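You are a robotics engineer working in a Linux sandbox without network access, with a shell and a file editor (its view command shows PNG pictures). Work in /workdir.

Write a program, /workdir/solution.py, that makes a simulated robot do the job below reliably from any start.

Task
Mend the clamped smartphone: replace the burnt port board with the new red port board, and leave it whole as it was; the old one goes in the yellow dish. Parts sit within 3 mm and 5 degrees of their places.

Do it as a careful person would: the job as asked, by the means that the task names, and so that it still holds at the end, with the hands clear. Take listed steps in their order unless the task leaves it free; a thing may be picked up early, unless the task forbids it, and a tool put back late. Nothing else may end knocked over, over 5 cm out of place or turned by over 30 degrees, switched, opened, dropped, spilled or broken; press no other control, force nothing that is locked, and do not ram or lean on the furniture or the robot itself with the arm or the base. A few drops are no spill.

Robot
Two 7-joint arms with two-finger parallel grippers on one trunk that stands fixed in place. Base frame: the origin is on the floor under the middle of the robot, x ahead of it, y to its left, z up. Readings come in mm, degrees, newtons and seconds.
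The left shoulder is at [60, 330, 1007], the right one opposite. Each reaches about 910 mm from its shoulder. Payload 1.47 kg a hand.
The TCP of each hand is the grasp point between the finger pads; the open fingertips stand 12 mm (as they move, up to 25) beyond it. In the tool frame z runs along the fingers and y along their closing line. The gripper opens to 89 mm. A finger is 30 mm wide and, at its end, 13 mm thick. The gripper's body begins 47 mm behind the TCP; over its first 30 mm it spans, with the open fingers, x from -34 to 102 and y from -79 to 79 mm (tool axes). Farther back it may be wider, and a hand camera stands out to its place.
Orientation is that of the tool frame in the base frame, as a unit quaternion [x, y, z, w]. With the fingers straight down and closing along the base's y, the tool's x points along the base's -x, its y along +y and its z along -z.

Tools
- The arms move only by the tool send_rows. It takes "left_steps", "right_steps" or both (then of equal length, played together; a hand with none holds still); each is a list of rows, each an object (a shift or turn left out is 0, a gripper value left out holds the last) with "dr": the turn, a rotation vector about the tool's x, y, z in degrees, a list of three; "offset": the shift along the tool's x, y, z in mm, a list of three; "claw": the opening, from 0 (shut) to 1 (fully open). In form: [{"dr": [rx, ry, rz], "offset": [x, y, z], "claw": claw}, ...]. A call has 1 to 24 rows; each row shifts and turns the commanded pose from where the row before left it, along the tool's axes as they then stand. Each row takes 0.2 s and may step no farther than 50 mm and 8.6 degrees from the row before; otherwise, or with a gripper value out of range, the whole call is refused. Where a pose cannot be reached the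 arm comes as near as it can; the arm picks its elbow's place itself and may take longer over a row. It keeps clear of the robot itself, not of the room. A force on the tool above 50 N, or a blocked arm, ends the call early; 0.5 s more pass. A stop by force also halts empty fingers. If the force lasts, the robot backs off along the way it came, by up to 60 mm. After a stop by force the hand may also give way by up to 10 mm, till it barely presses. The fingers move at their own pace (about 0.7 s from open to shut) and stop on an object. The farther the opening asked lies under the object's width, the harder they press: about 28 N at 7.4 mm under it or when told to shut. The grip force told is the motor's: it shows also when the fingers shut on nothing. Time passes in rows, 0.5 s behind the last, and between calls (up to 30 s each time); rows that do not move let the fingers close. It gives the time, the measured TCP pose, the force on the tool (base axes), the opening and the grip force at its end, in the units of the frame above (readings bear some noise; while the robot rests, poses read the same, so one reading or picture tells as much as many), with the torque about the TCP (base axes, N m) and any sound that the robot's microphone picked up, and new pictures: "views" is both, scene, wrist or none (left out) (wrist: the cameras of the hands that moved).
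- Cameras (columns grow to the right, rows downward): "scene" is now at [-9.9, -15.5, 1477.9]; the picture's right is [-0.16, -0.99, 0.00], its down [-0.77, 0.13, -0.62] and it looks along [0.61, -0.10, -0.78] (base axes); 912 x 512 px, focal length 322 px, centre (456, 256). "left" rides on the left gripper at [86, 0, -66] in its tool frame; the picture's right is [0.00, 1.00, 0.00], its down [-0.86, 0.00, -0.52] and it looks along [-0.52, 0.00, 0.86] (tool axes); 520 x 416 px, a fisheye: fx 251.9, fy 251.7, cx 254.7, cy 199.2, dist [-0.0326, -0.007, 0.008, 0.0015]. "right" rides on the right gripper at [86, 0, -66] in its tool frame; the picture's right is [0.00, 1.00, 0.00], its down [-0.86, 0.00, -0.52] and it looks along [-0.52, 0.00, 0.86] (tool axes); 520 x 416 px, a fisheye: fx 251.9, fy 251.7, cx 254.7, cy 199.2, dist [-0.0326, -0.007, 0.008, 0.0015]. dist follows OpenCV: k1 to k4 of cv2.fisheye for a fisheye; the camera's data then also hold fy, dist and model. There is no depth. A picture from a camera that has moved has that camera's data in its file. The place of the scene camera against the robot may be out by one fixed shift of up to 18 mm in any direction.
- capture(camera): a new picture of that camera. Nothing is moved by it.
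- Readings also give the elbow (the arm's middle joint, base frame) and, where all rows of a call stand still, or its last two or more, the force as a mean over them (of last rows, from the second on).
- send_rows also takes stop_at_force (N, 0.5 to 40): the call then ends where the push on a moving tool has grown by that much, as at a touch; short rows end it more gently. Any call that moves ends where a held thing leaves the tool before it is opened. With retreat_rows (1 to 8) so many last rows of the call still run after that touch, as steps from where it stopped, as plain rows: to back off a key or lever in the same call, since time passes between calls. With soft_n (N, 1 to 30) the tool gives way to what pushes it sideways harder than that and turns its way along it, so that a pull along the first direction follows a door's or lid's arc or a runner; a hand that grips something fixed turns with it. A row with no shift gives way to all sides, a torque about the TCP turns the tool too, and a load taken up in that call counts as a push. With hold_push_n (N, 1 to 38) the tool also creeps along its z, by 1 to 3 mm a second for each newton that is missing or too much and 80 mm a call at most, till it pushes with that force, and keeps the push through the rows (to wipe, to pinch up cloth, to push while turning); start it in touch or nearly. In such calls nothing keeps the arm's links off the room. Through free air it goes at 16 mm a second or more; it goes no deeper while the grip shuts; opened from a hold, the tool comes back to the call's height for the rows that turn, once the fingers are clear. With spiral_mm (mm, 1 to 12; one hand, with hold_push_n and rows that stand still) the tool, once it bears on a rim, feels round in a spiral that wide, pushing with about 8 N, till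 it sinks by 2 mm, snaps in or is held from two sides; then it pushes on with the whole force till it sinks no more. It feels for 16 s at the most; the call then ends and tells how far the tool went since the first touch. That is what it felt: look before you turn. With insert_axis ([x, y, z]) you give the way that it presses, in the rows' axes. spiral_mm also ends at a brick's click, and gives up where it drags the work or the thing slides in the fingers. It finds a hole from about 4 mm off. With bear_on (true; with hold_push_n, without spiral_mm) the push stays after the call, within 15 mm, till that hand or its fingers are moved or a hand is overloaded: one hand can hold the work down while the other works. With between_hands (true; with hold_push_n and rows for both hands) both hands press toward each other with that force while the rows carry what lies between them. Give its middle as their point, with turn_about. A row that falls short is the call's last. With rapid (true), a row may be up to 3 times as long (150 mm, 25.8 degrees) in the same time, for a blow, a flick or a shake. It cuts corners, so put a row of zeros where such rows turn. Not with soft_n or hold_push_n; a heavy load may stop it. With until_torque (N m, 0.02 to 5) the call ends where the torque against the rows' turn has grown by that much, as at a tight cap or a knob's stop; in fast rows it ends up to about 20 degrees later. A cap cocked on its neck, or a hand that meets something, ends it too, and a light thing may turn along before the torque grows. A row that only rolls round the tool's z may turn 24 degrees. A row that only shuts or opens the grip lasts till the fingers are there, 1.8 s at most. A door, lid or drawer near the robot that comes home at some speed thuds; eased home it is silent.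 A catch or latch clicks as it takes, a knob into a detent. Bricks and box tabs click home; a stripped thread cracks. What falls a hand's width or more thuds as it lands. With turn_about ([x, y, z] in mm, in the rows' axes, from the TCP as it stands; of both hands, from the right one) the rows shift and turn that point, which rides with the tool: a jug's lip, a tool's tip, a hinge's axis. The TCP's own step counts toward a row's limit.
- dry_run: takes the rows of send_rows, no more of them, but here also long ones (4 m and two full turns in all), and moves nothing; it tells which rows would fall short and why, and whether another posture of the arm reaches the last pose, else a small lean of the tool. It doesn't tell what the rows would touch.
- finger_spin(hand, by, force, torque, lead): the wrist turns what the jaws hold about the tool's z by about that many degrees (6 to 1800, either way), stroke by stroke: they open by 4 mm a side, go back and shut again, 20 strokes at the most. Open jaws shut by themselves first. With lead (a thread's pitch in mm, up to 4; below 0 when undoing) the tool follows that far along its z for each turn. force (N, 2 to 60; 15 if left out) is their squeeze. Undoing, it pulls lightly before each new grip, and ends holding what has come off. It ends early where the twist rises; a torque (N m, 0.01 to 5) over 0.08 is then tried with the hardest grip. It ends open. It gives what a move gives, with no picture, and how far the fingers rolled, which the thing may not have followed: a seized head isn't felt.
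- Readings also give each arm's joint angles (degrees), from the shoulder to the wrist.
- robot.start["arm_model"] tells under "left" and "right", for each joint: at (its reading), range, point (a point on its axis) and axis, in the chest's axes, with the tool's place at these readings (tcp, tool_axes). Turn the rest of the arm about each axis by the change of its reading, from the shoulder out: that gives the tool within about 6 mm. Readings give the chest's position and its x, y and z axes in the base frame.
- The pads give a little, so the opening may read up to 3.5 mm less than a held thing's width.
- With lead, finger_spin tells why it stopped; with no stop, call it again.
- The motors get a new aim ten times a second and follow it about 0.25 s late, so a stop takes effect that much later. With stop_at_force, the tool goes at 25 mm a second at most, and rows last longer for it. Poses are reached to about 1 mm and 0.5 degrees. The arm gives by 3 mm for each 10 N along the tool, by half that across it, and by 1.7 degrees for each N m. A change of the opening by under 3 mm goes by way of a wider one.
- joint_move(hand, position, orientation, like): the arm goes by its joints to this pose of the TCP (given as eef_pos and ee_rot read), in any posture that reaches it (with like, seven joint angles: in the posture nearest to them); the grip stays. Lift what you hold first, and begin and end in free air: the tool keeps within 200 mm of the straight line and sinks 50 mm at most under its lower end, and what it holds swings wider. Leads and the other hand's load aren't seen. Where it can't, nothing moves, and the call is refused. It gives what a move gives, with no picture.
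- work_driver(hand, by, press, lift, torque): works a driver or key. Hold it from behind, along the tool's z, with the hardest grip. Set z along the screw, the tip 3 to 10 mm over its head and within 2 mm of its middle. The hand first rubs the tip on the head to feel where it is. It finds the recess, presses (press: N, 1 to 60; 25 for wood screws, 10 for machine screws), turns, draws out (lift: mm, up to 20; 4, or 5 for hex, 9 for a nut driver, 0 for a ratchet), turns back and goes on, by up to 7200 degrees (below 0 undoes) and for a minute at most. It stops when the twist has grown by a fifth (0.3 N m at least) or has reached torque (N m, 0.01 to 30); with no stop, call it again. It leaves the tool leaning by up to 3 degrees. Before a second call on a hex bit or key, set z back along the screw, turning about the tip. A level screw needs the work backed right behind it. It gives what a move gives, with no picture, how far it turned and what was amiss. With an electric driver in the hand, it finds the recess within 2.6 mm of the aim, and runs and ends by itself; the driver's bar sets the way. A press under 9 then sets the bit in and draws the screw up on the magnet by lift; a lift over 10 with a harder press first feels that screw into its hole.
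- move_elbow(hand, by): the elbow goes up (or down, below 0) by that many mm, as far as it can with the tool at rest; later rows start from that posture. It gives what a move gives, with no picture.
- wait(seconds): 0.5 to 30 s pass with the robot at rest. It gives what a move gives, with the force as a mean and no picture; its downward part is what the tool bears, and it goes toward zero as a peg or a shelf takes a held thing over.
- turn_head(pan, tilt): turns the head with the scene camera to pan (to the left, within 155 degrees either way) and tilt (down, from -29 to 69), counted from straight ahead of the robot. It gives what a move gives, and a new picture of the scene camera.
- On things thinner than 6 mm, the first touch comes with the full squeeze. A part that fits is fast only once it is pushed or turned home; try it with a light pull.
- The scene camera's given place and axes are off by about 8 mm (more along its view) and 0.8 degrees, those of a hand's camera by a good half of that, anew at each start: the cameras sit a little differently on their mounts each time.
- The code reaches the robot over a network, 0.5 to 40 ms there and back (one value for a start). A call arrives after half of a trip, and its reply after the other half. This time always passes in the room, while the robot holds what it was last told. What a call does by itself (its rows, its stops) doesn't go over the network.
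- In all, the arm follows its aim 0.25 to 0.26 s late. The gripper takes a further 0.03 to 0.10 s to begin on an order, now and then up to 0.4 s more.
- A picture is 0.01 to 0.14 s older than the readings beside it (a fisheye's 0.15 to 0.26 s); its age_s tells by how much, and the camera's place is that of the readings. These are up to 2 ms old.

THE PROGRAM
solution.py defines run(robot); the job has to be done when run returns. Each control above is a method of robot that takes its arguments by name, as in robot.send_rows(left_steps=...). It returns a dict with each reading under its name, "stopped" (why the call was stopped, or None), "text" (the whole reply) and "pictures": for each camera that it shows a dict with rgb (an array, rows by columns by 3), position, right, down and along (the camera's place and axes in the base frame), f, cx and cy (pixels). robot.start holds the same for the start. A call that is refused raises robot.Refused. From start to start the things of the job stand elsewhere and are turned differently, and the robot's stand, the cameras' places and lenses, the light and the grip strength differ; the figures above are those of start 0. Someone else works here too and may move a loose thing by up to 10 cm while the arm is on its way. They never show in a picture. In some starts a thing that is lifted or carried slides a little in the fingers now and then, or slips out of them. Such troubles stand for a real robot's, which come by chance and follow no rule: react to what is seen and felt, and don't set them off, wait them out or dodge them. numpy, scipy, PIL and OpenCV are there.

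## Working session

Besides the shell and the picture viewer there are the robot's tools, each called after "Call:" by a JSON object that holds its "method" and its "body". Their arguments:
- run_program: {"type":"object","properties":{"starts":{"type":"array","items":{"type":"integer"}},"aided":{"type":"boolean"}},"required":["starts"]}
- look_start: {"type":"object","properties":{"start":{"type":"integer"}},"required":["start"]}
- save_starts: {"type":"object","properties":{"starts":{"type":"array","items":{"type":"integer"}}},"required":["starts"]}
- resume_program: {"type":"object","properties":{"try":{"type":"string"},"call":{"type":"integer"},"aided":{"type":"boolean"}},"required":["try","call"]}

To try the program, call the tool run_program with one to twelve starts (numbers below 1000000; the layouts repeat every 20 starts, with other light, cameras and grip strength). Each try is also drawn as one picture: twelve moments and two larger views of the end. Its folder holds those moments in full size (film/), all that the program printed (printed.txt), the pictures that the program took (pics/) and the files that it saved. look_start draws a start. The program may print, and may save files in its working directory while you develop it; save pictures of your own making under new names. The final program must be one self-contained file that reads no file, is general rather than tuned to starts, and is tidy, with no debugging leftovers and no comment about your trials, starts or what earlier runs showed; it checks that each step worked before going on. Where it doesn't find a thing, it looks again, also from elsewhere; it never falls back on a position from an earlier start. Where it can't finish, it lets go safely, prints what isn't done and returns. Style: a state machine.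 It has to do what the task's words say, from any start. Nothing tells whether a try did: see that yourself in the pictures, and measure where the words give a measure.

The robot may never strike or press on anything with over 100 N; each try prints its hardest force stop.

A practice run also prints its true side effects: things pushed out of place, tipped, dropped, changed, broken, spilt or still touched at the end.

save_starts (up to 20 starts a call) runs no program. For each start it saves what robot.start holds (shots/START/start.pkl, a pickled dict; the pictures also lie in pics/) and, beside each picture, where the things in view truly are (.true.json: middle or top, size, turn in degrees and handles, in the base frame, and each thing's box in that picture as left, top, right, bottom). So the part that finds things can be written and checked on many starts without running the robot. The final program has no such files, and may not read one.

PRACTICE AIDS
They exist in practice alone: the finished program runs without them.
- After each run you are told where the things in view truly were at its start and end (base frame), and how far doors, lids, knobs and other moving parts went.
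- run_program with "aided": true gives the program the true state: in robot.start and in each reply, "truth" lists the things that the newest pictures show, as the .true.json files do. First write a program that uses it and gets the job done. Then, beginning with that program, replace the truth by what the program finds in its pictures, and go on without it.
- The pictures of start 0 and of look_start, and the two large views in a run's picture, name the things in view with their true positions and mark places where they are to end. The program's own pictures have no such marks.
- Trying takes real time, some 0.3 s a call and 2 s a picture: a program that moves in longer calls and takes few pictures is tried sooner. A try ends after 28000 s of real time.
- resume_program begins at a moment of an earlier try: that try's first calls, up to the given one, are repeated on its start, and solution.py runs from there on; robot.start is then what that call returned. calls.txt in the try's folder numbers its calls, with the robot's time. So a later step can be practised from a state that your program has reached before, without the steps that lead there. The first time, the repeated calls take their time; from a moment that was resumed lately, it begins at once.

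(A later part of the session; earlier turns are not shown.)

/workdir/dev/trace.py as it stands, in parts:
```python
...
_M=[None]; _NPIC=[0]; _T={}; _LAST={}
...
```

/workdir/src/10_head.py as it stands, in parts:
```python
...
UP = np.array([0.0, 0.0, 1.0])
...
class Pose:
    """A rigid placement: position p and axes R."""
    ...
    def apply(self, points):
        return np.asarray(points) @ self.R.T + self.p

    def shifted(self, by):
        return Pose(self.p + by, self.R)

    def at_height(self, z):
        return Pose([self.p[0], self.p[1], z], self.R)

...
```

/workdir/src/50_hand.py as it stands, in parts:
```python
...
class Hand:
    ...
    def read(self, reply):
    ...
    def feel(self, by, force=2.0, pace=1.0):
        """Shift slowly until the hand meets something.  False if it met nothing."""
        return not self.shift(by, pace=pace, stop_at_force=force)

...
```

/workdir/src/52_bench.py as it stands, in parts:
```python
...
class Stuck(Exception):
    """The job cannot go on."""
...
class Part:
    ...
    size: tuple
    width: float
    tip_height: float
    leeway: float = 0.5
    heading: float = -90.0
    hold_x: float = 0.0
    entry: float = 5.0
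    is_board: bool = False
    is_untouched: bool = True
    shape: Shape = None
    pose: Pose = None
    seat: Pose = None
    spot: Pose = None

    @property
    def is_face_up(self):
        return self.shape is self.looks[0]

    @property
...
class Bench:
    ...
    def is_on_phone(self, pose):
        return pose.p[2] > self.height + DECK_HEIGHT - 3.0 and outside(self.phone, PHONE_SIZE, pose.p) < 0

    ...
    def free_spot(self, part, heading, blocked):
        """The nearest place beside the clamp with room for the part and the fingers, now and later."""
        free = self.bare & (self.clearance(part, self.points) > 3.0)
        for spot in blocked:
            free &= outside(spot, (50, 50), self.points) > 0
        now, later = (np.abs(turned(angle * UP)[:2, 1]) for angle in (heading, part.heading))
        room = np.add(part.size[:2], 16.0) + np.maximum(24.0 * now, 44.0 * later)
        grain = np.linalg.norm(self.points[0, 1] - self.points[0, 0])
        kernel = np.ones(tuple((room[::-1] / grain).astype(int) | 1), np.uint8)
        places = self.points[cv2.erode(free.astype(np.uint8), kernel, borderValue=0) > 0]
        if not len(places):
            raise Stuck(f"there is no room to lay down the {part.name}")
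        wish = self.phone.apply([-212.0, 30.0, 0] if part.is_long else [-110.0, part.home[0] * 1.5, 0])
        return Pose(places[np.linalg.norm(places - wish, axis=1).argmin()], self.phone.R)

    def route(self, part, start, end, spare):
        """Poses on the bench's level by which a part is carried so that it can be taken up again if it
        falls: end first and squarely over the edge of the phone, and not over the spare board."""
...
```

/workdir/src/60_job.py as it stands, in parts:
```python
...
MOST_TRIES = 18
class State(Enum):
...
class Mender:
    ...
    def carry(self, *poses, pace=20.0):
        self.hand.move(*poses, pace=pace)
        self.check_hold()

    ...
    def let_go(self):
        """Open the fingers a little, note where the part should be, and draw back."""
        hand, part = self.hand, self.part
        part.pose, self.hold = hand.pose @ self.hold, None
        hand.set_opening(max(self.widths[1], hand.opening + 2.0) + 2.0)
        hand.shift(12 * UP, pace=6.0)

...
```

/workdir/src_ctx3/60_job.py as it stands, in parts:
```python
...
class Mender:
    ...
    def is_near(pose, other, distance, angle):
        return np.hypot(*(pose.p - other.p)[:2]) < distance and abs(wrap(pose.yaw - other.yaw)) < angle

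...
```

```bash
cd /workdir; cat src/60_job.py; cat dev/trace.py dev/drop.py dev/log.sh dev/drops.sh
```

```text
# ---------------------------------------------------------------- the job

RIGHT_HAND_ASIDE = np.array([300.0, -380.0, 1100.0])
MOST_TRIES = 18


class State(Enum):
    SURVEY = auto()
    FIND = auto()
    DRAG = auto()
    GRIP = auto()
    RESCUE = auto()
    PARK = auto()
    DISCARD = auto()
    INSERT = auto()
    PRESS = auto()
    NEXT = auto()
    RETIRE = auto()
    END = auto()


class Lost(Exception):
    """The held part has left the fingers."""


class Mender:
    """The state machine.  Each step brings one part to one goal: FIND sees where the part is, GRIP
    takes it, PARK, DISCARD or INSERT puts it down, and FIND checks the outcome.  PRESS makes an
    inserted part fast.  RESCUE takes a part that lies askew, DRAG frees one that is hemmed in."""

    def __init__(self, robot):
        self.covers = [
            Part("back shell", (SHELL,), (0.0, SHELL_HEIGHT), (60, 126, 8.1), 60.0, 1.6, leeway=1.5, entry=10.0),
            Part("aerial frame", (AERIAL,), (41.1, DECK_HEIGHT), (53, 35, 6.1), 53.0, 1.4),
            Part("battery", (BATTERY,), (-7.0, DECK_HEIGHT), (46, 72, 5.0), 46.0, 2.0),
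            Part("speaker", (SPEAKER,), (-48.3, DECK_HEIGHT), (53, 21, 4.8), 53.0, 1.2)]
        self.old, self.new = (
            Part(name, looks, (-49.0, DECK_HEIGHT), (46, 17, 3.2), 16.5, -1.5, heading=0.0, hold_x=-5.0, is_board=True)
            for name, looks in (("burnt port board", (OLD_BOARD, OLD_UNDERSIDE)), ("red port board", (NEW_BOARD,))))
        self.steps = [*((part, State.PARK) for part in self.covers), (self.old, State.DISCARD),
                      *((part, State.INSERT) for part in [self.new, *self.covers[::-1]])]
        self.robot, self.hand = robot, Hand(robot, "left")
        self.bench = Bench([*self.covers, self.old, self.new])
        self.scout = Scout(self.hand, self.bench)
        self.hold = self.widths = None
        self.tries = self.grips = 0
        self.chance = np.random.default_rng(0)
        self.may_reopen = True

    def run(self):
        handlers = {State.SURVEY: self.survey, State.FIND: self.find, State.DRAG: self.drag,
                    State.GRIP: self.grip, State.RESCUE: self.rescue, State.PARK: self.park,
                    State.DISCARD: self.discard, State.INSERT: self.insert, State.PRESS: self.press,
                    State.NEXT: self.next_step, State.RETIRE: self.retire}
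        state = State.SURVEY
        while state is not State.END:
            try:
                state = handlers[state]()
            except Lost:
                state = self.recover()
            except (Stuck, self.robot.Refused) as trouble:
                print(f"Giving up: {trouble}")
                state = State.END if state is State.RETIRE else State.RETIRE
        for part, goal in self.steps:
            print(f"Not done: {goal.name.lower()} the {part.name}.")
        if not self.steps:
            print("The phone is mended and the burnt board lies in the dish.")

    @property
    def part(self):
        return self.steps[0][0]

    @property
    def goal(self):
        return self.steps[0][1]

    # ------------------------------------------------------------ states

    def survey(self):
        """Find and measure the phone, the free bench beside it and the spare board."""
        right = Hand(self.robot, "right")
        right.move(Pose(RIGHT_HAND_ASIDE, right.aim.R))
        self.scout.search_phone()
        self.scout.measure_phone()
        self.scout.map_bench()
        for part in (*self.covers, self.old):
            part.pose = part.seat = self.bench.phone @ Pose([0, *part.home])
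        self.scout.locate(self.new)
        self.bench.note_rest(self.new.pose)
        return State.FIND

    def find(self):
        """See where the part is, and choose what is left to do with it."""
        part, bench = self.part, self.bench
        self.tries += 1
        if self.tries > MOST_TRIES:
            raise Stuck(f"too many tries with the {part.name}")
        if self.goal is State.DISCARD:
            bench.dish = self.scout.search_dish()
        if self.grips == 2:
            for other in self.covers:
                if other is not part and not bench.is_on_phone(other.pose):
                    self.scout.locate(other)
        self.scout.locate(part)
        if part is self.new and part.is_untouched:
            bench.note_rest(part.pose)
        can_grip, is_seated = bench.can_grip(part), part.is_face_up and part.pose.is_near(part.seat, 5.0, 8.0)
        if self.goal is State.PARK and can_grip and part.spot is not None and part.pose.is_near(part.spot, 20.0):
            return State.NEXT
        if self.goal is State.DISCARD and bench.is_in_dish(part.pose):
            return State.NEXT
        if self.goal in (State.INSERT, State.PRESS) and is_seated and part.pose.is_near(part.seat, 1.5, 2.5):
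            return State.PRESS
        if is_seated or (can_grip and self.grips < 2):
            return State.GRIP
        return State.RESCUE if self.grips < 5 else State.DRAG

    def drag(self):
        """Slide the part under the shut fingertips to where it lies flat and free."""
        part, hand, bench = self.part, self.hand, self.bench
        way, touch = bench.way_out(part), bench.touch_point(part)
        highest = part.corners(part.pose)[:, 2].max() + part.size[2]
        above = pointing_down([*touch[:2], highest + 5.0 + tip_reach(0)], bench.phone.yaw - 90)
        if self.scout.travel(within_reach(above), opening=0.0) and hand.feel(-50 * UP, pace=1.5):
            hand.drag(way)
            hand.shift(12 * UP, pace=6.0)
            part.pose = part.pose.levelled().shifted(way).at_height(bench.height)
        self.grips, part.is_untouched = 0, False
        return State.FIND

    def grip(self):
        """Take the part and lift it."""
        part, hand = self.part, self.hand
        self.grips += 1
        on_ribs = part.is_board and self.bench.is_on_phone(part.pose)
        above = within_reach(part.grip(part.pose)).shifted((part.size[2] + 6.0 - part.tip_height) * UP)
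        if not self.scout.travel(above, opening=part.width + (3.5 if on_ribs else 7.0)):
            return State.FIND

        seen = fit([hand.look()], part.shape, part.pose)
        if seen.support < 0.6:
            return State.FIND
        part.pose = seen.pose
        if part.is_untouched and seen.pose.is_near(self.bench.phone @ Pose([0, *part.home]), 3.0, 5.0):
            part.seat = seen.pose
        part.is_untouched, self.new.seat = False, self.old.seat
        target = within_reach(part.grip(part.pose))
        if not (self.lower_to_board(target) if part.is_board else self.lower_beside(target)):
            return State.FIND

        height = part.pose.inverse().apply(hand.tips)[2]
        hand.set_opening(part.width - (np.interp(height, [-1.0, 0.3], [4.0, 1.5]) if part.is_board else 10.0))
        self.hold = hand.pose.inverse() @ part.pose
        self.widths = part.width + np.array([-1, 1]) * (1.2 + 0.05 * part.width)
        self.carry(hand.aim.shifted((part.entry + 1.0) * UP), pace=2.0)
        self.grips = 0
        if self.goal in (State.INSERT, State.PRESS):
            return State.INSERT if self.is_held_well() else State.PARK
        return self.goal

    def rescue(self):
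        """Take the part the way that the things round it allow, and lift it out from among them."""
        part, hand, bench = self.part, self.hand, self.bench
        grip = max(bench.grips(part), key=lambda grip: grip.merit * self.chance.uniform(1 - 0.15 * self.grips, 1))
        self.grips += 1
        if grip.merit < 0.3:
            return State.DRAG
        inward = grip.tool.R[:, 2]
        if not self.scout.travel(grip.tool.shifted(-18.0 * inward), opening=grip.width + 6.0):
            return State.FIND
        if hand.feel(grip.tool.p + inward - hand.aim.p, force=1.5, pace=1.5):
            hand.shift(0.7 * inward)
        if (grip.tool.p - hand.pose.p) @ inward > 3.0:
            return State.FIND

        hand.set_opening(grip.width - 3.0 if part.is_board else 0.7 * grip.width - 2.0)
        part.is_untouched, self.hold = False, hand.pose.inverse() @ part.pose
        self.widths = 0.7 * grip.width, 1.05 * grip.width + 1.5
        self.check_hold()
        lowest = self.lowest_point(hand.pose)
        if hand.feel((max(bench.height + CARRY_HEIGHT - lowest, 2.0)) * UP, force=20.0, pace=3.0):
            raise Lost
        self.check_hold()
        upright = pointing_down(hand.aim.p, hand.aim.yaw)
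        self.hold = upright.inverse() @ (upright @ self.hold).levelled().at_height(self.lowest_point(upright))
        return State.DISCARD if self.goal is State.DISCARD else State.PARK

    def park(self):
        """Lay the part on a free spot of the bench."""
        part, blocked = self.part, []
        while len(blocked) < 3:
            part.spot = self.bench.free_spot(part, self.hold.inverse().yaw, blocked)
            self.carry_over(part.spot.shifted(16 * UP))
            self.hand.feel(-22 * UP, pace=2.0)
            self.check_hold()
            if (self.hand.pose @ self.hold).p[2] < self.bench.height + 4.0:
                break
            blocked.append(part.spot)
        self.let_go()
        self.grips = 0
        return State.FIND

    def discard(self):
        """Lay the burnt board on the floor of the dish."""
        part, hand, bench = self.part, self.hand, self.bench
        for _ in range(3):
            outward = np.degrees(np.arctan2(*(bench.dish.p - SHOULDER)[1::-1])) - self.hold.inverse().yaw
            if not self.carry_over(Pose.flat(*bench.dish.p, outward).shifted(CARRY_HEIGHT * UP), CARRY_HEIGHT):
                break
            view = hand.look()
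            dish = self.scout.sight_dish(view, bench.dish.p, 130.0)
            if dish is not None and not dish.is_near(bench.dish, 6.0):
                bench.dish = dish
            elif colour_miss(view, DISH, bench.dish) < COLOUR_TOLERANCE:
                self.check_hold()
                hand.feel(-(CARRY_HEIGHT + 5) * UP, force=1.5, pace=2.0)
                self.let_go()
                part.pose = part.pose.levelled().at_height(bench.height + DISH_FLOOR)
                return State.FIND
        return State.PARK

    def insert(self):
        """Touch the part down on its seat, again and again round the measured place, until it goes in."""
        part, hand = self.part, self.hand
        self.carry_over(part.seat.shifted((part.entry + 7.0) * UP))
        for radius in (0.0, 0.0, 0.5, 0.5, 1.0):
            if not (self.measure_hold() and self.is_held_well()):
                return State.PARK
            for turn in range(0, 360, 90):
                target = part.seat.shifted(radius * turned(turn * UP)[:, 0]) @ self.hold.inverse()
                self.carry(target.shifted((part.entry + 1.0) * UP), pace=3.0)
                hand.last_sound = None
                hand.feel(-(part.entry + 5.0) * UP)
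                self.check_hold()
                miss = part.seat.change_to(hand.pose @ self.hold)
                if part.is_board:
                    arrived = np.abs(miss[:2]).max() < 0.4 and miss[2] < 4.0
                else:
                    arrived = radius > 0 and miss[2] < 0.7
                if arrived or (hand.last_sound == "snap" and miss[2] < 2.5):
                    self.let_go()
                    return State.FIND
            self.carry(target.shifted((part.entry + 7.0) * UP), pace=3.0)
        return State.PARK

    def press(self):
        """Push the part home with the shut fingertips; it has to snap and to lie as deep as it should."""
        part, hand = self.part, self.hand
        for force, along in ((3.0, 0.0), (7.0, 0.0), (7.0, 0.2), (7.0, -0.2), (12.0, 0.0)):
            place = np.multiply(part.size[:2], np.argmax(part.size[:2]) == np.arange(2)) * along
            above = part.seat @ pointing_down([*place, part.size[2] + 5.0 + tip_reach(0)], part.heading)
            self.scout.travel(above, opening=0.0)
            hand.feel(-12 * UP, force=force)
            proud = hand.tips[2] - part.seat.p[2] - part.size[2]
            hand.shift(6 * UP, pace=3.0)
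            if proud < 0.8 and (hand.last_sound == "snap" or (self.goal is State.PRESS and force > 3.0)):
                return State.NEXT
        return State.GRIP

    def next_step(self):
        """Go on; if more catches were heard to open than to shut, open the phone once more and press them."""
        del self.steps[0]
        self.tries, self.grips, self.hand.last_sound = 0, 0, None
        if not self.steps and self.hand.open_catches > 0 and self.may_reopen:
            shell, *inner = self.covers
            self.steps = [(shell, State.PARK), *((part, State.PRESS) for part in inner[::-1]), (shell, State.INSERT)]
            self.may_reopen = False
        return State.FIND if self.steps else State.RETIRE

    def retire(self):
        """Put down whatever is still held, and take the hand clear."""
        if self.hold is not None:
            self.hand.feel(-80 * UP, pace=3.0)
            self.let_go()
        if self.bench.phone is not None:
            self.hand.move(self.hand.aim.at_height(self.scout.station.p[2]))
            self.scout.travel(self.scout.station, opening=FULL_OPENING)
        return State.END

    def recover(self):
        """A lost part lies somewhere between where it was taken and where it was missed."""
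        part = self.part
        print(f"The {part.name} left the fingers.")
        taken = part.pose
        if self.hand.squeeze > 1.2:
            self.hand.feel(-60 * UP, pace=3.0)
        self.let_go()
        part.pose = Pose((taken.p + part.pose.p) / 2, taken.R).at_height(taken.p[2])
        return State.FIND

    # ------------------------------------------------------------ taking, holding and letting go

    def lower_beside(self, target):
        """Bring the open fingers down on both sides of the part.  False if they landed on something."""
        hand = self.hand
        hand.move(target.shifted(3.0 * UP), pace=1.5, stop_at_force=2.5)
        if not hand.reply["stopped"] and not hand.feel(target.p - hand.aim.p, force=2.5):
            hand.settle(target, 1.0, 0.25)
        return (hand.pose.p - target.p)[2] < 1.0

    def lower_to_board(self, target):
        """A board is thin: take the fingertips past its edges, or else rest them on what it lies in."""
        hand, part = self.hand, self.part
        for _ in range(5):
            hand.move(target.shifted(7.0 * UP - 0.3 * part.pose.R[:, 1]), pace=3.0, stop_at_force=2.5)
            if not hand.feel(-7.5 * UP, force=1.5):
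                hand.settle(target, 0.7, 0.5)
                return True
            if part.pose.inverse().apply(hand.tips)[2] < 1.8:
                hand.shift(-1.0 * UP)
                return True
        return False

    def check_hold(self):
        if self.hand.squeeze < 1.2 or not self.widths[0] < self.hand.opening < self.widths[1]:
            raise Lost

    def lowest_point(self, tool):
        """The height of the lowest point of the fingers and the held part, with the tool at this pose."""
        fingers = tool.apply(fingertips(self.hand.opening) + tip_reach(self.hand.opening) * UP)
        return np.r_[fingers, self.part.corners(tool @ self.hold)][:, 2].min()

    def carry(self, *poses, pace=20.0):
        self.hand.move(*poses, pace=pace)
        self.check_hold()

    def carry_over(self, pose, depth=0.0):
        """Bring the held part to the pose, just over everything on the bench, with the reach to go
        that much deeper.  False if the hand did not get there."""
        hand, height = self.hand, self.bench.height + CARRY_HEIGHT
        route = self.bench.route(self.part, hand.aim @ self.hold, pose, self.new.pose)
        for stage in [*(stage.at_height(height) for stage in route), pose]:
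            tool = within_reach(stage.shifted(-depth * UP) @ self.hold.inverse()).shifted(depth * UP)
            self.carry(*hand.way_to(tool, tool.p[2] + height - stage.p[2]))
        return hand.is_at(tool)

    def let_go(self):
        """Open the fingers a little, note where the part should be, and draw back."""
        hand, part = self.hand, self.part
        part.pose, self.hold = hand.pose @ self.hold, None
        hand.set_opening(max(self.widths[1], hand.opening + 2.0) + 2.0)
        hand.shift(12 * UP, pace=6.0)

    def measure_hold(self):
        """See how the part sits in the fingers now.  False if it has sunk or tipped in them."""
        view, shape = self.hand.look(), self.part.shape
        self.check_hold()
        expected = self.hand.pose @ self.hold
        seen = fit([view], shape, expected)
        self.hold = self.hand.pose.inverse() @ seen.pose
        sunk = seen.pose.p[2] - fit([view], shape, seen.pose, LIFTED).pose.p[2]
        return seen.support > 0.6 and (self.part.is_board or sunk < 1.6)

    def is_held_well(self):
        """Whether the hand can take the part into its seat the way it holds it."""
        part = self.part
        miss = part.grip(self.hold).change_to(Pose([0, 0, 0]))
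        return (part.is_board or -0.7 < miss[2] < part.leeway) and np.linalg.norm(miss[3:5]) < 4.0


def run(robot):
    Mender(robot).run()


# ---- development tracing (not part of the final file)
import sys as _sys, time as _time
np.set_printoptions(precision=2,suppress=True,linewidth=200)
_M=[None]; _NPIC=[0]; _T={}; _LAST={}
def _fp(p):
    if p is None: return 'None'
    m=_M[0]
    if m.bench.phone is not None: p=m.bench.phone.inverse()@p
    return f'({p.p[0]:.1f},{p.p[1]:.1f},{p.p[2]:.1f};{p.yaw:.1f}'+(f' t{p.tilt:.1f})' if p.tilt>0.05 else ')')
def _say(*a): print(f'[{_M[0].hand.reply["time_s"]:.0f}]',*a,flush=True)
def _wrap(cls,name,after):
    f=getattr(cls,name)
    def g(self,*a,**k):
        r=f(self,*a,**k); after(self,r,*a,**k); return r
    setattr(cls,name,g)
def _caller(n=2):
    f=_sys._getframe(n)
    while f.f_code.co_name in('g','_wrap') or f.f_code.co_name.startswith('_'): f=f.f_back
    return f.f_code.co_name
_wrap(Mender,'__init__',lambda s,r,*a:_M.__setitem__(0,s))
for _n in ('survey','find','drag','grip','rescue','turn_over','park','discard','insert','press'):
    if hasattr(Mender,_n): _wrap(Mender,_n,lambda s,r,n=_n:_say(n.upper(),s.part.name,'->',r.name,_fp(s.part.pose),s.hand.last_sound or '','open',s.hand.open_catches,('q %s'%np.round(s.hand.joints[:2])) if n in('find','survey') else ''))
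_fit=fit
_NAMES={id(v):k for k,v in globals().items() if isinstance(v,Shape)}
def fit(views,shape,pose,free=FLAT,reaches=(3.0,2.0,1.2,0.8)):
    r=_fit(views,shape,pose,free,reaches); who=_sys._getframe(1).f_code.co_name
    if who in('inspect','grip','measure_hold','sight_dish'): _say('   fit',who,_NAMES.get(id(shape),'?'),len(views),len(free),_fp(r.pose),f's{r.support:.2f} v{r.in_view:.2f}','pic',_NPIC[0])
    return r
_cal=calibrate
def calibrate(*a):
    r=_cal(*a); print('calibrate',r[0],r[1].p,round(r[1].yaw,2),round(r[2],2)); return r
_wrap(Scout,'candidates',lambda s,r,*a:_say('   candidates',[_fp(getattr(p,'pose',p)) for p in r],'pic',_NPIC[0]))
_wrap(Bench,'way_out',lambda s,r,*a:_say('   way',r@s.phone.R))
_wrap(Hand,'unfold',lambda s,r,*a:_say('   unfold',s.joints))
def _felt(s,r,by,force=2.0,pace=1.0):
    m=_M[0]; t=m.bench.phone.inverse().apply(s.tips)
    _say('   feel',_caller(),force,r,'tips',t,'part',_fp(s.pose@m.hold) if m.hold is not None else '','w',s.opening)
_wrap(Hand,'feel',_felt)
_wrap(Hand,'drag',lambda s,r,*a:_say('   dragged tips',_M[0].bench.phone.inverse().apply(s.tips),'f',s.force))
def _gripped(s,r,op):
    m=_M[0]
    if _caller() in('grip','rescue'): _say('   close',op,'w',s.opening,'gf',s.squeeze,'tip',round(s.tips[2]-m.part.pose.p[2],2),'fz',s.force[2])
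_wrap(Hand,'set_opening',_gripped)
def _read(s,r,reply):
    if _M[0] is None: return
    m=_M[0]; st=reply['stopped'] or ''
    if st and 'force on the tool changed' not in st: _say('   STOP',st[:110],'f',s.force,'w',s.opening)
    for l in reply['text'].splitlines():
        if l.startswith('heard'): _say('   ',l)
    if reply.get('pictures'): _NPIC[0]+=1
    for t in reply.get('truth',[]):
        if 'centre' in t and any(k in t['name'] for k in ('shell','aerial','pouch','speaker','port board','dish','rest','felt')):
            o=_T.get(t['name']); n=(np.array(t['centre']),t.get('yaw',0),t.get('tilt',0)); _LAST[t['name']]=t
            if o is None or np.linalg.norm(o[0]-n[0])>2.5 or abs(o[1]-n[1])>2 or abs(o[2]-n[2])>2:
                _T[t['name']]=n
                if o is not None and m.bench.phone is not None and (m.hold is None or m.part.name.split()[0] not in t['name'] or n[2]>3):
                    _say('      TRUE',t['name'],m.bench.phone.inverse().apply(n[0]).round(),round(wrap(n[1]-m.bench.phone.yaw)),n[2])
_wrap(Hand,'read',_read)
_mh=Mender.measure_hold
def _mh2(s):
    old=s.hold; r=_mh(s); _say('   hold change',old.change_to(s.hold),r); return r
Mender.measure_hold=_mh2
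_grips=Bench.grips
def _grips2(s,part):
    r=list(_grips(s,part)); g=max(r,key=lambda g:g.merit); T=s.phone.inverse()@g.tool
    _say(f'   plan merit {g.merit:.2f} w {g.width:.1f} tips',T.apply([0,0,tip_reach(g.width)]),f'head {T.yaw:.0f} lean {T.tilt:.0f}'); return r
Bench.grips=_grips2


# ---- development only: open the fingers in mid carry, to practise recovery
_DROPS=1; _left={}; _rng=[None]
_send=Hand.send
def _send2(s,rows,**o):
    m=_M[0]
    if m is not None and s is m.hand and m.hold is not None and not o and len(rows)>2:
        if _rng[0] is None: _rng[0]=np.random.default_rng(int(abs(m.hand.mount).sum()*1e6))
        d=np.cumsum([np.hypot(*r.get('offset',[0,0])[:2]) for r in rows]); key=(m.part.name,m.goal)
        if d[-1]>60 and _left.setdefault(key,_DROPS)>0:
            _left[key]-=1
            at=_rng[0].uniform(15,min(d[-1]-10,110)); k=int(np.searchsorted(d,at)); r=rows[k]
            share=(at-(d[k-1] if k else 0))/(d[k]-(d[k-1] if k else 0))
            _send(s,rows[:k]+[{'offset':[v*share for v in r['offset']],'dr':[v*share for v in r['dr']]}])
            _say('   INJECT drop at',_fp(s.pose@m.hold))
            _send(s,[{'offset':[v*0.4 for v in r['offset']],'claw':(s.opening+5)/89}])
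            _send(s,[{'claw':max(m.widths[0]-6,1)/89}])
            s.aim=s.pose; raise Lost
    _send(s,rows,**o)
Hand.send=_send2
MOST_TRIES=12
#!/bin/bash
# log.sh run [pattern to start from]
grep -v 'fit inspect' /workdir/runs/$1/printed.txt | sed -n "/${2:-.}/,\$p" | cut -c1-170
#!/bin/bash
# compact story of a run
grep -v 'fit \|feel \|close \|candidates\|unfold\|hold change\|heard\|left the fingers' /workdir/runs/$1/printed.txt | sed 's/ open [-0-9]*//; s/ q \[.*//; s/  */ /g; s/ port board//; s/ frame//; s/ module//; s/pouch //; s/back //' | cut -c1-90 | sed -n "${2:-1},${3:-400}p"
```

```bash
cd /workdir; dev/drops.sh 032_start18 1 400 | awk '/red/{f=1} f' | head -150
```

```text
[369] FIND red -> GRIP (129.8,-25.3,12.0;4.0) 
[379] GRIP red -> INSERT (129.9,-25.2,12.0;3.8) 
[382] INJECT drop at (26.8,-46.9,36.8;0.0 t0.2)
[383] TRUE red [ 59. -47. 8.] 5 16
[395] FIND red -> RESCUE (59.2,-46.8,6.3;4.6 t16.3) 
[395] plan merit 0.94 w 17.0 tips [ 66.05 -46.27 0.34] head 5 lean 0
[406] TRUE red [ 59. -47. 45.] 4 15
[406] RESCUE red -> PARK (59.2,-46.8,6.3;4.6 t16.3) 
[406] TRUE red [ 60. -46. 46.] 0 15
[409] TRUE red [-82. -46. 45.] 0 15
[411] TRUE red [-170. -77. 24.] 0 15
[413] TRUE red [-169. -74. 8.] 0 15
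[414] TRUE red [-171. -76. 2.] 1 0
[415] PARK red -> FIND (-169.3,-75.8,-0.4;0.2 t0.1) 
[430] FIND red -> GRIP (-169.4,-75.7,0.0;0.5) 
[440] GRIP red -> INSERT (-169.7,-75.6,0.0;0.4) 
[456] INSERT red -> FIND (-0.4,-49.0,24.6;0.1 t0.1) 
[460] FIND red -> PRESS (-0.6,-49.3,24.5;-0.5) 
[465] PRESS red -> NEXT (-0.6,-49.3,24.5;-0.5) snap 
[472] FIND speaker -> GRIP (-109.3,-83.9,0.0;-0.9) 
[480] GRIP speaker -> INSERT (-109.4,-84.2,0.0;-1.1) 
[483] INJECT drop at (-40.7,-44.4,35.7;-0.1 t0.1)
[484] TRUE speaker [-38. -50. 17.] 37 32
[496] FIND speaker -> RESCUE (-35.8,-49.8,13.9;36.7 t31.7) 
[496] plan merit 0.60 w 21.0 tips [-57.89 -63.95 7.17] head 29 lean 15
[511] TRUE speaker [-39. -50. 54.] 39 32
[511] RESCUE speaker -> PARK (-35.8,-49.8,13.9;36.7 t31.7) 
[512] TRUE speaker [-36. -45. 52.] 2 28
[514] TRUE speaker [-87. -45. 53.] 2 28
[515] TRUE speaker [-111. -84. 32.] 2 28
[518] TRUE speaker [-111. -84. 15.] 2 28
[519] TRUE speaker [-110. -84. 2.] 1 0
[520] PARK speaker -> FIND (-109.9,-83.7,-0.9;0.3 t0.1) 
[526] FIND speaker -> GRIP (-109.1,-84.3,0.0;0.6) 
[536] GRIP speaker -> INSERT (-109.1,-84.6,0.0;0.6) 
[539] STOP stopped in row 5 (left hand): the held thing left the tool; the commanded pose 
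[539] TRUE red [ 8. -51. 27.] 6 5
[539] TRUE speaker [ -8. -42. 26.] -2 7
[550] FIND speaker -> GRIP (-6.9,-42.3,22.5;-2.5 t7.2) pop
[557] TRUE red [ 10. -52. 26.] 10 1
[557] TRUE speaker [ -7. -43. 27.] -2 11
[558] TRUE speaker [ -7. -43. 32.] -3 11
[558] GRIP speaker -> PARK (-6.9,-41.7,22.5;-2.4 t7.2) pop 
[560] TRUE speaker [ -9. -41. 41.] 0 6
[561] TRUE speaker [-85. -43. 40.] 0 6
[562] TRUE speaker [-111. -72. 20.] 0 6
[565] TRUE speaker [-111. -72. 4.] 0 6
[566] TRUE speaker [-111. -72. 2.] 0 0
[566] PARK speaker -> FIND (-110.1,-70.9,-0.4;-0.1 t0.2) pop 
[572] FIND speaker -> GRIP (-109.6,-72.4,0.0;-0.5) pop
[585] GRIP speaker -> INSERT (-109.6,-72.5,0.0;-0.5) pop 
[590] INSERT speaker -> PARK (-109.6,-72.5,0.0;-0.5) pop 
[598] PARK speaker -> FIND (-109.3,-71.9,1.8;-0.0 t0.1) pop 
[603] FIND speaker -> GRIP (-109.2,-70.1,0.0;-0.8) pop
[612] GRIP speaker -> INSERT (-109.4,-70.4,0.0;-0.7) pop 
[620] TRUE red [ 10. -52. 28.] 11 6
[620] TRUE red [ 10. -52. 26.] 11 0
[622] TRUE red [ 10. -52. 27.] 11 3
[622] TRUE red [ 10. -52. 26.] 11 0
[624] TRUE red [ 10. -52. 27.] 11 5
[624] TRUE red [ 10. -52. 26.] 10 0
[626] TRUE red [ 11. -51. 27.] 10 4
[627] TRUE red [ 10. -52. 26.] 10 0
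[630] TRUE red [ 11. -51. 27.] 10 4
[631] TRUE red [ 9. -51. 26.] 10 0
[641] TRUE red [ 10. -52. 28.] 10 5
[642] TRUE red [ 10. -52. 26.] 10 0
[644] TRUE red [ 10. -52. 27.] 10 3
[644] TRUE red [ 10. -52. 26.] 10 0
[648] TRUE red [ 10. -52. 28.] 10 6
[649] TRUE red [ 10. -52. 26.] 10 0
[652] TRUE red [ 10. -52. 28.] 10 6
[653] TRUE red [ 9. -52. 26.] 10 0
[657] TRUE red [ 10. -52. 27.] 10 3
[658] TRUE red [ 10. -52. 26.] 10 0
[659] TRUE red [ 11. -52. 27.] 10 3
[660] TRUE red [ 9. -52. 26.] 10 0
[664] TRUE red [ 10. -53. 28.] 10 6
[664] TRUE red [ 9. -52. 26.] 10 0
[668] TRUE red [ 9. -54. 27.] 10 4
[669] TRUE red [ 9. -53. 26.] 10 0
[670] TRUE red [ 9. -54. 28.] 10 5
[671] TRUE red [ 9. -53. 26.] 10 0
[671] INSERT speaker -> PARK (-109.4,-70.4,0.0;-0.7) 
[680] PARK speaker -> FIND (-109.8,-72.0,-0.3;0.0 t0.3) 
[685] FIND speaker -> GRIP (-109.2,-71.6,0.0;-0.1) 
[696] GRIP speaker -> INSERT (-109.2,-71.9,0.0;-0.2) 
[703] TRUE red [ 9. -54. 27.] 10 4
[704] TRUE red [ 9. -53. 26.] 10 0
[705] TRUE red [ 9. -53. 27.] 10 4
[706] TRUE red [ 9. -54. 26.] 10 0
[707] TRUE red [ 9. -54. 28.] 10 5
[708] TRUE red [ 9. -53. 26.] 10 0
[710] TRUE red [ 10. -53. 27.] 10 5
[711] TRUE red [ 10. -53. 26.] 10 0
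[714] TRUE red [ 10. -53. 28.] 10 6
[715] TRUE red [ 9. -53. 26.] 10 0
[718] TRUE red [ 11. -54. 28.] 10 6
[719] TRUE red [ 9. -54. 26.] 10 0
[725] TRUE red [ 9. -54. 28.] 9 6
[726] TRUE red [ 8. -54. 26.] 9 0
[727] TRUE red [ 8. -54. 28.] 9 5
[728] TRUE red [ 8. -54. 26.] 9 0
[736] TRUE red [ 8. -54. 28.] 9 6
[736] TRUE red [ 7. -54. 26.] 9 0
[740] TRUE red [ 7. -55. 28.] 9 5
[740] TRUE red [ 7. -55. 26.] 9 0
[742] TRUE red [ 7. -55. 28.] 10 5
[743] TRUE red [ 7. -54. 26.] 10 0
[746] TRUE red [ 7. -54. 28.] 10 5
[747] TRUE red [ 6. -55. 26.] 10 0
[749] TRUE red [ 7. -54. 27.] 10 3
[749] TRUE red [ 6. -55. 26.] 10 0
[753] TRUE red [ 7. -55. 28.] 10 5
[754] TRUE red [ 7. -55. 26.] 10 0
[754] INSERT speaker -> PARK (-109.2,-71.9,0.0;-0.2) 
[762] PARK speaker -> FIND (-110.4,-71.7,0.2;-0.2) 
[768] FIND speaker -> GRIP (-109.6,-71.5,0.0;-0.2) 
[776] GRIP speaker -> INSERT (-109.6,-71.7,0.0;-0.3) 
[784] TRUE red [ 7. -55. 28.] 10 5
[785] TRUE red [ 7. -55. 26.] 10 0
[786] TRUE red [ 7. -55. 27.] 10 3
[787] TRUE red [ 7. -55. 26.] 10 0
[788] TRUE red [ 7. -55. 27.] 10 4
[789] TRUE red [ 7. -55. 26.] 10 0
[790] TRUE red [ 7. -56. 28.] 10 5
[792] TRUE red [ 7. -56. 26.] 10 0
[795] TRUE red [ 7. -56. 27.] 10 3
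[796] TRUE red [ 7. -56. 26.] 10 0
[800] TRUE red [ 7. -56. 28.] 10 5
[800] TRUE red [ 7. -56. 26.] 10 0
[802] TRUE red [ 7. -56. 27.] 10 3
[803] TRUE red [ 7. -56. 26.] 10 0
[806] TRUE red [ 7. -56. 28.] 10 5
[807] TRUE red [ 6. -56. 26.] 10 0
[811] TRUE red [ 7. -56. 27.] 10 3
[811] TRUE red [ 7. -56. 26.] 10 0
[813] TRUE red [ 7. -56. 27.] 10 4
[814] TRUE red [ 7. -56. 26.] 10 0
[818] TRUE red [ 7. -56. 28.] 10 5
[818] TRUE red [ 7. -56. 26.] 10 0
[822] TRUE red [ 7. -56. 27.] 10 4
[823] TRUE red [ 7. -56. 26.] 10 0
[824] TRUE red [ 8. -55. 27.] 9 4
[825] TRUE red [ 7. -56. 26.] 9 0
[829] TRUE red [ 8. -57. 28.] 10 5
[829] TRUE red [ 7. -56. 26.] 9 0
[831] TRUE red [ 8. -55. 28.] 9 5
[832] TRUE red [ 7. -57. 26.] 9 0
[836] INSERT speaker -> PARK (-109.6,-71.7,0.0;-0.3) 
```

```bash
cd /workdir; dev/drops.sh 032_start4 1 120
```

```text
calibrate [ 3.43 0.74 4.39 -0.14 0.02 -0.15] [600.66 148.75 780.3 ] -44.9 0.91
[65] SURVEY shell -> FIND (0.0,0.0,22.6;-0.0) 
[71] FIND shell -> GRIP (-0.1,0.1,22.6;-0.1) 
[80] GRIP shell -> PARK (0.0,0.4,22.6;-0.0) pop 
[85] INJECT drop at (-109.3,0.3,36.6;89.9 t0.1)
[97] FIND shell -> GRIP (-112.9,3.7,0.0;92.3) pop
[111] GRIP shell -> PARK (-113.1,3.9,0.0;92.4) pop 
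[114] STOP stopped in row 14 (left hand): the held thing left the tool; the commanded pose
[123] FIND shell -> NEXT (-195.3,23.3,0.0;11.6) pop
[129] FIND aerial -> GRIP (0.0,41.1,23.4;-0.1) 
[137] GRIP aerial -> PARK (0.1,41.1,23.4;-0.2) pop 
[139] INJECT drop at (-36.0,36.4,36.4;-0.1 t0.2)
[141] TRUE aerial [-48. 36. 16.] 36 28
[150] FIND aerial -> RESCUE (-46.7,36.9,12.7;35.9 t27.7) pop
[150] plan merit 0.80 w 35.0 tips [-62.64 25.7 7.76] head 34 lean 4
[166] TRUE aerial [-47. 37. 52.] 37 27
[166] RESCUE aerial -> PARK (-46.7,36.9,12.7;35.9 t27.7) pop 
[168] TRUE aerial [-47. 36. 54.] 1 25
[168] TRUE aerial [-85. 36. 53.] 1 25
[170] TRUE aerial [-110. 90. 32.] 1 26
[173] TRUE aerial [-109. 90. 15.] 1 26
[174] TRUE aerial [-110. 90. 3.] 0 0
[174] PARK aerial -> FIND (-109.8,90.4,-1.1;-0.2 t0.3) pop 
[182] FIND aerial -> NEXT (-109.7,89.6,0.0;0.3) pop
[186] FIND battery -> GRIP (-0.1,-7.1,23.4;0.1) 
[197] GRIP battery -> PARK (-0.1,-7.6,23.4;0.0) pop 
Giving up: there is no room to lay down the battery
Not done: park the battery.
Not done: park the speaker.
Not done: discard the burnt.
Not done: insert the red.
Not done: insert the speaker.
Not done: insert the battery.
Not done: insert the aerial.
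Not done: insert the shell.
```

```bash
cd /workdir; awk -F'[][]' '$2>=525 && $2<=560' runs/032_start18/printed.txt | cut -c1-260; echo; awk -F'[][]' '$2>=100 && $2<=125' runs/032_start4/printed.txt | cut -c1-260; ls runs/032_start18 runs/032_start18/film; grep -n "held thing left" runs/0*/printed.txt | cut -c1-150
```

```text
[526]    fit inspect SPEAKER 2 4 (-109.1,-84.3,0.0;0.6) s0.98 v1.00 pic 70
[526]    fit inspect SPEAKER 2 3 (-109.1,-84.3,0.0;0.6) s0.98 v1.00 pic 70
[526] FIND speaker -> GRIP (-109.1,-84.3,0.0;0.6)  open 4 q [42.  1.]
[530]    fit grip SPEAKER 1 3 (-109.1,-84.6,0.0;0.6) s0.97 v1.00 pic 71
[533]    feel lower_beside 2.5 False tips [-109.39  -84.74    1.9 ] part  w 59.4
[535]    close 43.0 w 52.7 gf 27.1 tip 1.26 fz 1.2
[536] GRIP speaker -> INSERT (-109.1,-84.6,0.0;0.6)  open 4 
[539]    STOP stopped in row 5 (left hand): the held thing left the tool; the commanded pose is now the measured one f [ 0.1 -0.5  0.1] w 42.4
[539]     heard: pop
[539]       TRUE red port board [  8. -51.  27.] 6 5
[539]       TRUE speaker module [ -8. -42.  26.] -2 7
[543]    fit inspect SPEAKER 1 4 (-57.3,-63.2,4.3;-9.8) s0.06 v1.00 pic 72
[543]    candidates ['(-6.8,-42.3,22.4;-2.8 t8.1)'] pic 72
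[550]    fit inspect SPEAKER 2 4 (-6.8,-42.4,22.5;-2.9 t8.1) s0.95 v1.00 pic 73
[550] FIND speaker -> GRIP (-6.9,-42.3,22.5;-2.5 t7.2) pop open 5 q [40. 20.]
[554]    fit grip SPEAKER 1 3 (-6.9,-41.7,22.5;-2.4 t7.2) s0.97 v1.00 pic 74
[556]    feel lower_beside 2.5 False tips [ -7.61 -40.8   24.88] part  w 59.5
[557]       TRUE red port board [ 10. -52.  26.] 10 1
[557]       TRUE speaker module [ -7. -43.  27.] -2 11
[557]    close 43.0 w 52.7 gf 26.8 tip 2.16 fz 2.2
[558]       TRUE speaker module [ -7. -43.  32.] -3 11
[558] GRIP speaker -> PARK (-6.9,-41.7,22.5;-2.4 t7.2) pop open 5 
[560]       TRUE speaker module [ -9. -41.  41.] 0 6

[103]    fit grip SHELL 1 3 (-113.1,3.9,0.0;92.4) s0.91 v1.00 pic 18
[106]    feel lower_beside 2.5 False tips [-112.65    4.33    2.93] part  w 66.8
[110]    close 50.0 w 60.1 gf 25.9 tip 1.52 fz -0.2
[111] GRIP back shell -> PARK (-113.1,3.9,0.0;92.4) pop open 1 
[114]    STOP stopped in row 14 (left hand): the held thing left the tool; the commanded pose is now the measured one f [-0.3  0.9 -0.6] w 49.9
[118]    fit inspect SHELL 1 4 (-155.9,15.0,0.0;92.4) s0.00 v0.00 pic 19
[118]    candidates ['(-195.3,23.4,0.1;11.7)'] pic 19
[123]    fit inspect SHELL 2 4 (-195.3,23.3,-0.1;11.6) s0.91 v0.95 pic 20
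[123]    fit inspect SHELL 2 3 (-195.3,23.3,0.0;11.6) s0.91 v0.95 pic 20
[123] FIND back shell -> NEXT (-195.3,23.3,0.0;11.6) pop open 1 q [58.  3.]
runs/032_start18:
calls.txt
film
film.png
pics
printed.txt
solution.py

runs/032_start18/film:
00_0s.png
01_40s.png
02_80s.png
03_135s.png
04_193s.png
05_274s.png
06_387s.png
07_534s.png
08_693s.png
09_852s.png
10_996s.png
11_1136s.png
runs/010_start0/printed.txt:8:STOP stopped in row 1 (left hand): the held thing left the tool; the commanded pose is now the measured one
runs/012_start0/printed.txt:7:STOP stopped in row 1 (left hand): the held thing left the tool; the commanded pose is now the measured one
runs/012_start0/printed.txt:15:STOP stopped in row 1 (left hand): the held thing left the tool; the commanded pose is now the measured one
runs/016_start0/printed.txt:80:      2.4 ch: [2.0, -0.3, 2.0] | chest position: [0.0, -0.0, 1007.1] | chest axes: [[1.0, 0.0, 0.0], [0.0, 1.0, 0.0], [
runs/022_start0/printed.txt:131:[238]    STOP stopped in row 3 (left hand): the held thing left the tool; the commanded pose is now the measured one f
runs/022_start0/printed.txt:142:[263]    STOP stopped in row 3 (left hand): the held thing left the tool; the commanded pose is now the measured one f
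runs/024_start0/printed.txt:54:[112]    STOP stopped in row 8 (left hand): the held thing left the tool; the commanded pose is now the measured one f 
runs/025_start0/printed.txt:93:[165]    STOP stopped in row 8 (left hand): the held thing left the tool; the commanded pose is now the measured one f 
runs/027_start17/printed.txt:58:[108]    STOP stopped in row 5 (left hand): the held thing left the tool; the commanded pose is now the measured one f
runs/027_start17/printed.txt:141:[243]    STOP stopped in row 11 (left hand): the held thing left the tool; the commanded pose is now the measured one
runs/027_start19/printed.txt:100:[175]    STOP stopped in row 7 (left hand): the held thing left the tool; the commanded pose is now the measured one 
runs/027_start19/printed.txt:241:[413]    STOP stopped in row 8 (left hand): the held thing left the tool; the commanded pose is now the measured one 
runs/027_start4/printed.txt:58:[117]    STOP stopped in row 7 (left hand): the held thing left the tool; the commanded pose is now the measured one f 
runs/028_start17/printed.txt:5:[75]    STOP stopped in row 8 (left hand): the held thing left the tool; the commanded pose is now the measured one f [
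runs/028_start17/printed.txt:23:[311]    STOP stopped in row 1 (left hand): the held thing left the tool; the commanded pose is now the measured one f
runs/028_start17/printed.txt:24:[324]    STOP stopped in row 6 (left hand): the held thing left the tool; the commanded pose is now the measured one f
runs/028_start19/printed.txt:15:[206]    STOP stopped in row 7 (left hand): the held thing left the tool; the commanded pose is now the measured one f
runs/029_start17/printed.txt:141:[261]    STOP stopped in row 12 (left hand): the held thing left the tool; the commanded pose is now the measured one
runs/029_start17/printed.txt:229:[388]    STOP stopped in row 1 (left hand): the held thing left the tool; the commanded pose is now the measured one 
runs/029_start17/printed.txt:318:[528]    STOP stopped in row 7 (left hand): the held thing left the tool; the commanded pose is now the measured one 
runs/029_start18/printed.txt:337:[730]    STOP stopped in row 6 (left hand): the held thing left the tool; the commanded pose is now the measured one 
runs/030_start7/printed.txt:20:[73]    STOP stopped in row 13 (left hand): the held thing left the tool; the commanded pose is now the measured one f 
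runs/032_start12/printed.txt:31:[115]    STOP stopped in row 8 (left hand): the held thing left the tool; the commanded pose is now the measured one f
runs/032_start12/printed.txt:507:[1056]    STOP stopped in row 5 (left hand): the held thing left the tool; the commanded pose is now the measured one
runs/032_start17/printed.txt:343:[728]    STOP stopped in row 3 (left hand): the held thing left the tool; the commanded pose is now the measured one 
runs/032_start18/printed.txt:259:[539]    STOP stopped in row 5 (left hand): the held thing left the tool; the commanded pose is now the measured one 
runs/032_start4/printed.txt:31:[114]    STOP stopped in row 14 (left hand): the held thing left the tool; the commanded pose is now the measured one f
runs/032_start9/printed.txt:225:[484]    STOP stopped in row 4 (left hand): the held thing left the tool; the commanded pose is now the measured one f
```

```bash
cd /workdir; awk '$0 ~ / 53[5-9]\.| 54[0-2]\./' runs/032_start18/calls.txt | cut -c1-400 | head -20; head -5 runs/032_start18/calls.txt | cut -c1-300
```

```text
360 535.8 s send_rows
361 537.4 s send_rows
362 539.1 s send_rows
363 540.1 s send_rows
364 541.0 s send_rows
365 542.1 s send_rows
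1 2.7 s send_rows
2 5.9 s send_rows
3 6.8 s joint_move
4 8.9 s send_rows
5 10.6 s send_rows
```

```bash
cd /workdir; rm -rf src_ctx5; cp -r src src_ctx5
python3 - <<'E'
import re
p='src/60_job.py'; s=open(p).read()
def rep(a,b):
    global s
    assert s.count(a)==1,(a,s.count(a)); s=s.replace(a,b)
rep("MOST_TRIES = 18","MOST_TRIES = 30")
rep('''        self.steps = [*((part, State.PARK) for part in self.covers), (self.old, State.DISCARD),
                      *((part, State.INSERT) for part in [self.new, *self.covers[::-1]])]
''','''        self.build_order = [self.new, *self.covers[::-1]]
        self.steps = [*((part, State.PARK) for part in self.covers), (self.old, State.DISCARD),
                      *((part, State.INSERT) for part in self.build_order)]
''')
rep('''        self.tries = self.grips = 0
        self.chance = np.random.default_rng(0)
        self.may_reopen = True
''','''        self.grips = 0
        self.chance = np.random.default_rng(0)
''')
rep('''        return self.steps[0][1]

''','''        return self.steps[0][1]

    @property
    def empty_seats(self):
        return sum(goal is State.INSERT for _, goal in self.steps)

    def plan_check(self):
        """Before the part goes in, put it aside and make sure of the parts that were fitted before it."""
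        fitted = self.build_order[:self.build_order.index(self.part)]
        self.steps[:0] = [(self.part, State.PARK), *((part, State.PRESS) for part in fitted[1:] or fitted)]

''')
rep('''        part, bench = self.part, self.bench
        self.tries += 1
        if self.tries > MOST_TRIES:
            raise Stuck(f"too many tries with the {part.name}")
''','''        part, bench = self.part, self.bench
        part.tries += 1
        if part.tries > MOST_TRIES:
            raise Stuck(f"too many tries with the {part.name}")
        if self.goal is State.INSERT and self.hand.open_catches > self.empty_seats:
            self.plan_check()
''')
rep("part.pose.is_near(part.spot, 20.0)","part.pose.is_near(part.spot, 8.0, 6.0)")
rep("seen.pose.is_near(self.bench.phone @ Pose([0, *part.home]), 3.0, 5.0)","seen.pose.is_near(self.bench.phone @ Pose([0, *part.home]), 1.5, 2.0)")
rep('''            self.carry(target.shifted((part.entry + 7.0) * UP), pace=3.0)
        return State.PARK
''','''            self.carry(target.shifted((part.entry + 7.0) * UP), pace=3.0)
        self.plan_check()
        return State.PARK
''')
rep('''        """Go on; if more catches were heard to open than to shut, open the phone once more and press them."""
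        del self.steps[0]
        self.tries, self.grips, self.hand.last_sound = 0, 0, None
        if not self.steps and self.hand.open_catches > 0 and self.may_reopen:
            shell, *inner = self.covers
            self.steps = [(shell, State.PARK), *((part, State.PRESS) for part in inner[::-1]), (shell, State.INSERT)]
            self.may_reopen = False
        return State.FIND if self.steps else State.RETIRE
''','''        """Go on, unless the catches that were heard tell that another part has come loose."""
        if self.goal is State.INSERT and self.hand.open_catches >= self.empty_seats:
            self.plan_check()
        elif self.steps.pop(0)[1] is not State.INSERT and self.goal is State.INSERT:
            self.hand.open_catches = self.empty_seats
        self.grips, self.hand.last_sound = 0, None
        return State.FIND if self.steps else State.RETIRE
''')
rep('''        """A lost part lies somewhere between where it was taken and where it was missed."""
        part = self.part
        print(f"The {part.name} left the fingers.")
        taken = part.pose
        if self.hand.squeeze > 1.2:
            self.hand.feel(-60 * UP, pace=3.0)
        self.let_go()
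        part.pose = Pose((taken.p + part.pose.p) / 2, taken.R).at_height(taken.p[2])
        return State.FIND
''','''        """Set down whatever may still hang in the fingers, and look for the part below the hand."""
        part, bench = self.part, self.bench
        print(f"The {part.name} left the fingers.")
        if self.hand.squeeze > 1.2:
            self.hand.feel(-60 * UP, pace=3.0)
        self.let_go()
        part.pose = part.pose.at_height(bench.height + part.home[1] * bench.is_on_phone(part.pose))
        return State.FIND
''')
open(p,'w').write(s)
p='src/52_bench.py'; s=open(p).read()
rep('''    is_untouched: bool = True
''','''    is_untouched: bool = True
    tries: int = 0
''')
rep('''        room = np.add(part.size[:2], 16.0) + np.maximum(24.0 * now, 44.0 * later)
        grain = np.linalg.norm(self.points[0, 1] - self.points[0, 0])
        kernel = np.ones(tuple((room[::-1] / grain).astype(int) | 1), np.uint8)
        places = self.points[cv2.erode(free.astype(np.uint8), kernel, borderValue=0) > 0]
        if not len(places):
            raise Stuck(f"there is no room to lay down the {part.name}")
        wish = self.phone.apply([-212.0, 30.0, 0] if part.is_long else [-110.0, part.home[0] * 1.5, 0])
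        return Pose(places[np.linalg.norm(places - wish, axis=1).argmin()], self.phone.R)
''','''        grain = np.linalg.norm(self.points[0, 1] - self.points[0, 0])
        wish = self.phone.apply([-212.0, 30.0, 0] if part.is_long else [-110.0, part.home[0] * 1.5, 0])
        for margin in (16.0, 8.0, 0.0):
            room = np.add(part.size[:2], margin) + np.maximum(24.0 * now, (36.0 + margin / 2) * later)
            kernel = np.ones(tuple((room[::-1] / grain).astype(int) | 1), np.uint8)
            places = self.points[cv2.erode(free.astype(np.uint8), kernel, borderValue=0) > 0]
            if len(places):
                return Pose(places[np.linalg.norm(places - wish, axis=1).argmin()], self.phone.R)
        raise Stuck(f"there is no room to lay down the {part.name}")
''')
open(p,'w').write(s)
p='dev/trace.py'; s=open(p).read()
rep('''def _say(*a): print(f'[{_M[0].hand.reply["time_s"]:.0f}]',*a,flush=True)''','''_F=open('trace.txt','w')
_print=print
def print(*a,**k): _print(*a,file=_F,flush=True); _print(*a) if str(a[0]).startswith(('The','Giving','Not')) else None
def _say(*a): _print(f'[{_M[0].hand.reply["time_s"]:.0f}]',*a,file=_F,flush=True)''')
open(p,'w').write(s)
E
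sed -i 's/^MOST_TRIES=12//' dev/drop.py
sed -i 's#/workdir/runs/$1/printed.txt#$(ls /workdir/runs/$1/trace.txt /workdir/runs/$1/printed.txt 2>/dev/null | sort -r | head -1)#' dev/log.sh dev/drops.sh; cat dev/log.sh; cat dev/m8.py; dev/mk.sh dev/trace.py; nproc
```

```text
#!/bin/bash
# log.sh run [pattern to start from]
grep -v 'fit inspect' $(ls /workdir/runs/$1/trace.txt /workdir/runs/$1/printed.txt 2>/dev/null | sort -r | head -1) | sed -n "/${2:-.}/,\$p" | cut -c1-170
import re,sys
for run in sys.argv[1:]:
    L=open(f'/workdir/runs/{run}/printed.txt').read().splitlines()
    for i,l in enumerate(L):
        if 'INJECT' in l or 'held thing left' in l:
            j=next((k for k in range(i,len(L)) if re.search(r'\] (FIND|SKIP)',L[k])),len(L)-1)
            name=next(re.match(r'The (.*) left',x)[1] for x in L[i:] if x.startswith('The ') and ' left' in x)
            tr=[x.split('TRUE')[1] for x in L[i:j] if 'TRUE' in x and name.split()[0] in x]
            t0=int(l[1:l.index(']')]); t1=int(L[j][1:L[j].index(']')])
            print(run[4:],name[:7],(l.split('at ')[1].split(';')[0] if 'INJECT' in l else 'REAL'),'|',re.sub(r'[a-z ]+\[','[',tr[-1]) if tr else '-','|',re.sub(r'.*-> | open.*| pop| snap','',L[j])[-50:],t1-t0)
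2
```

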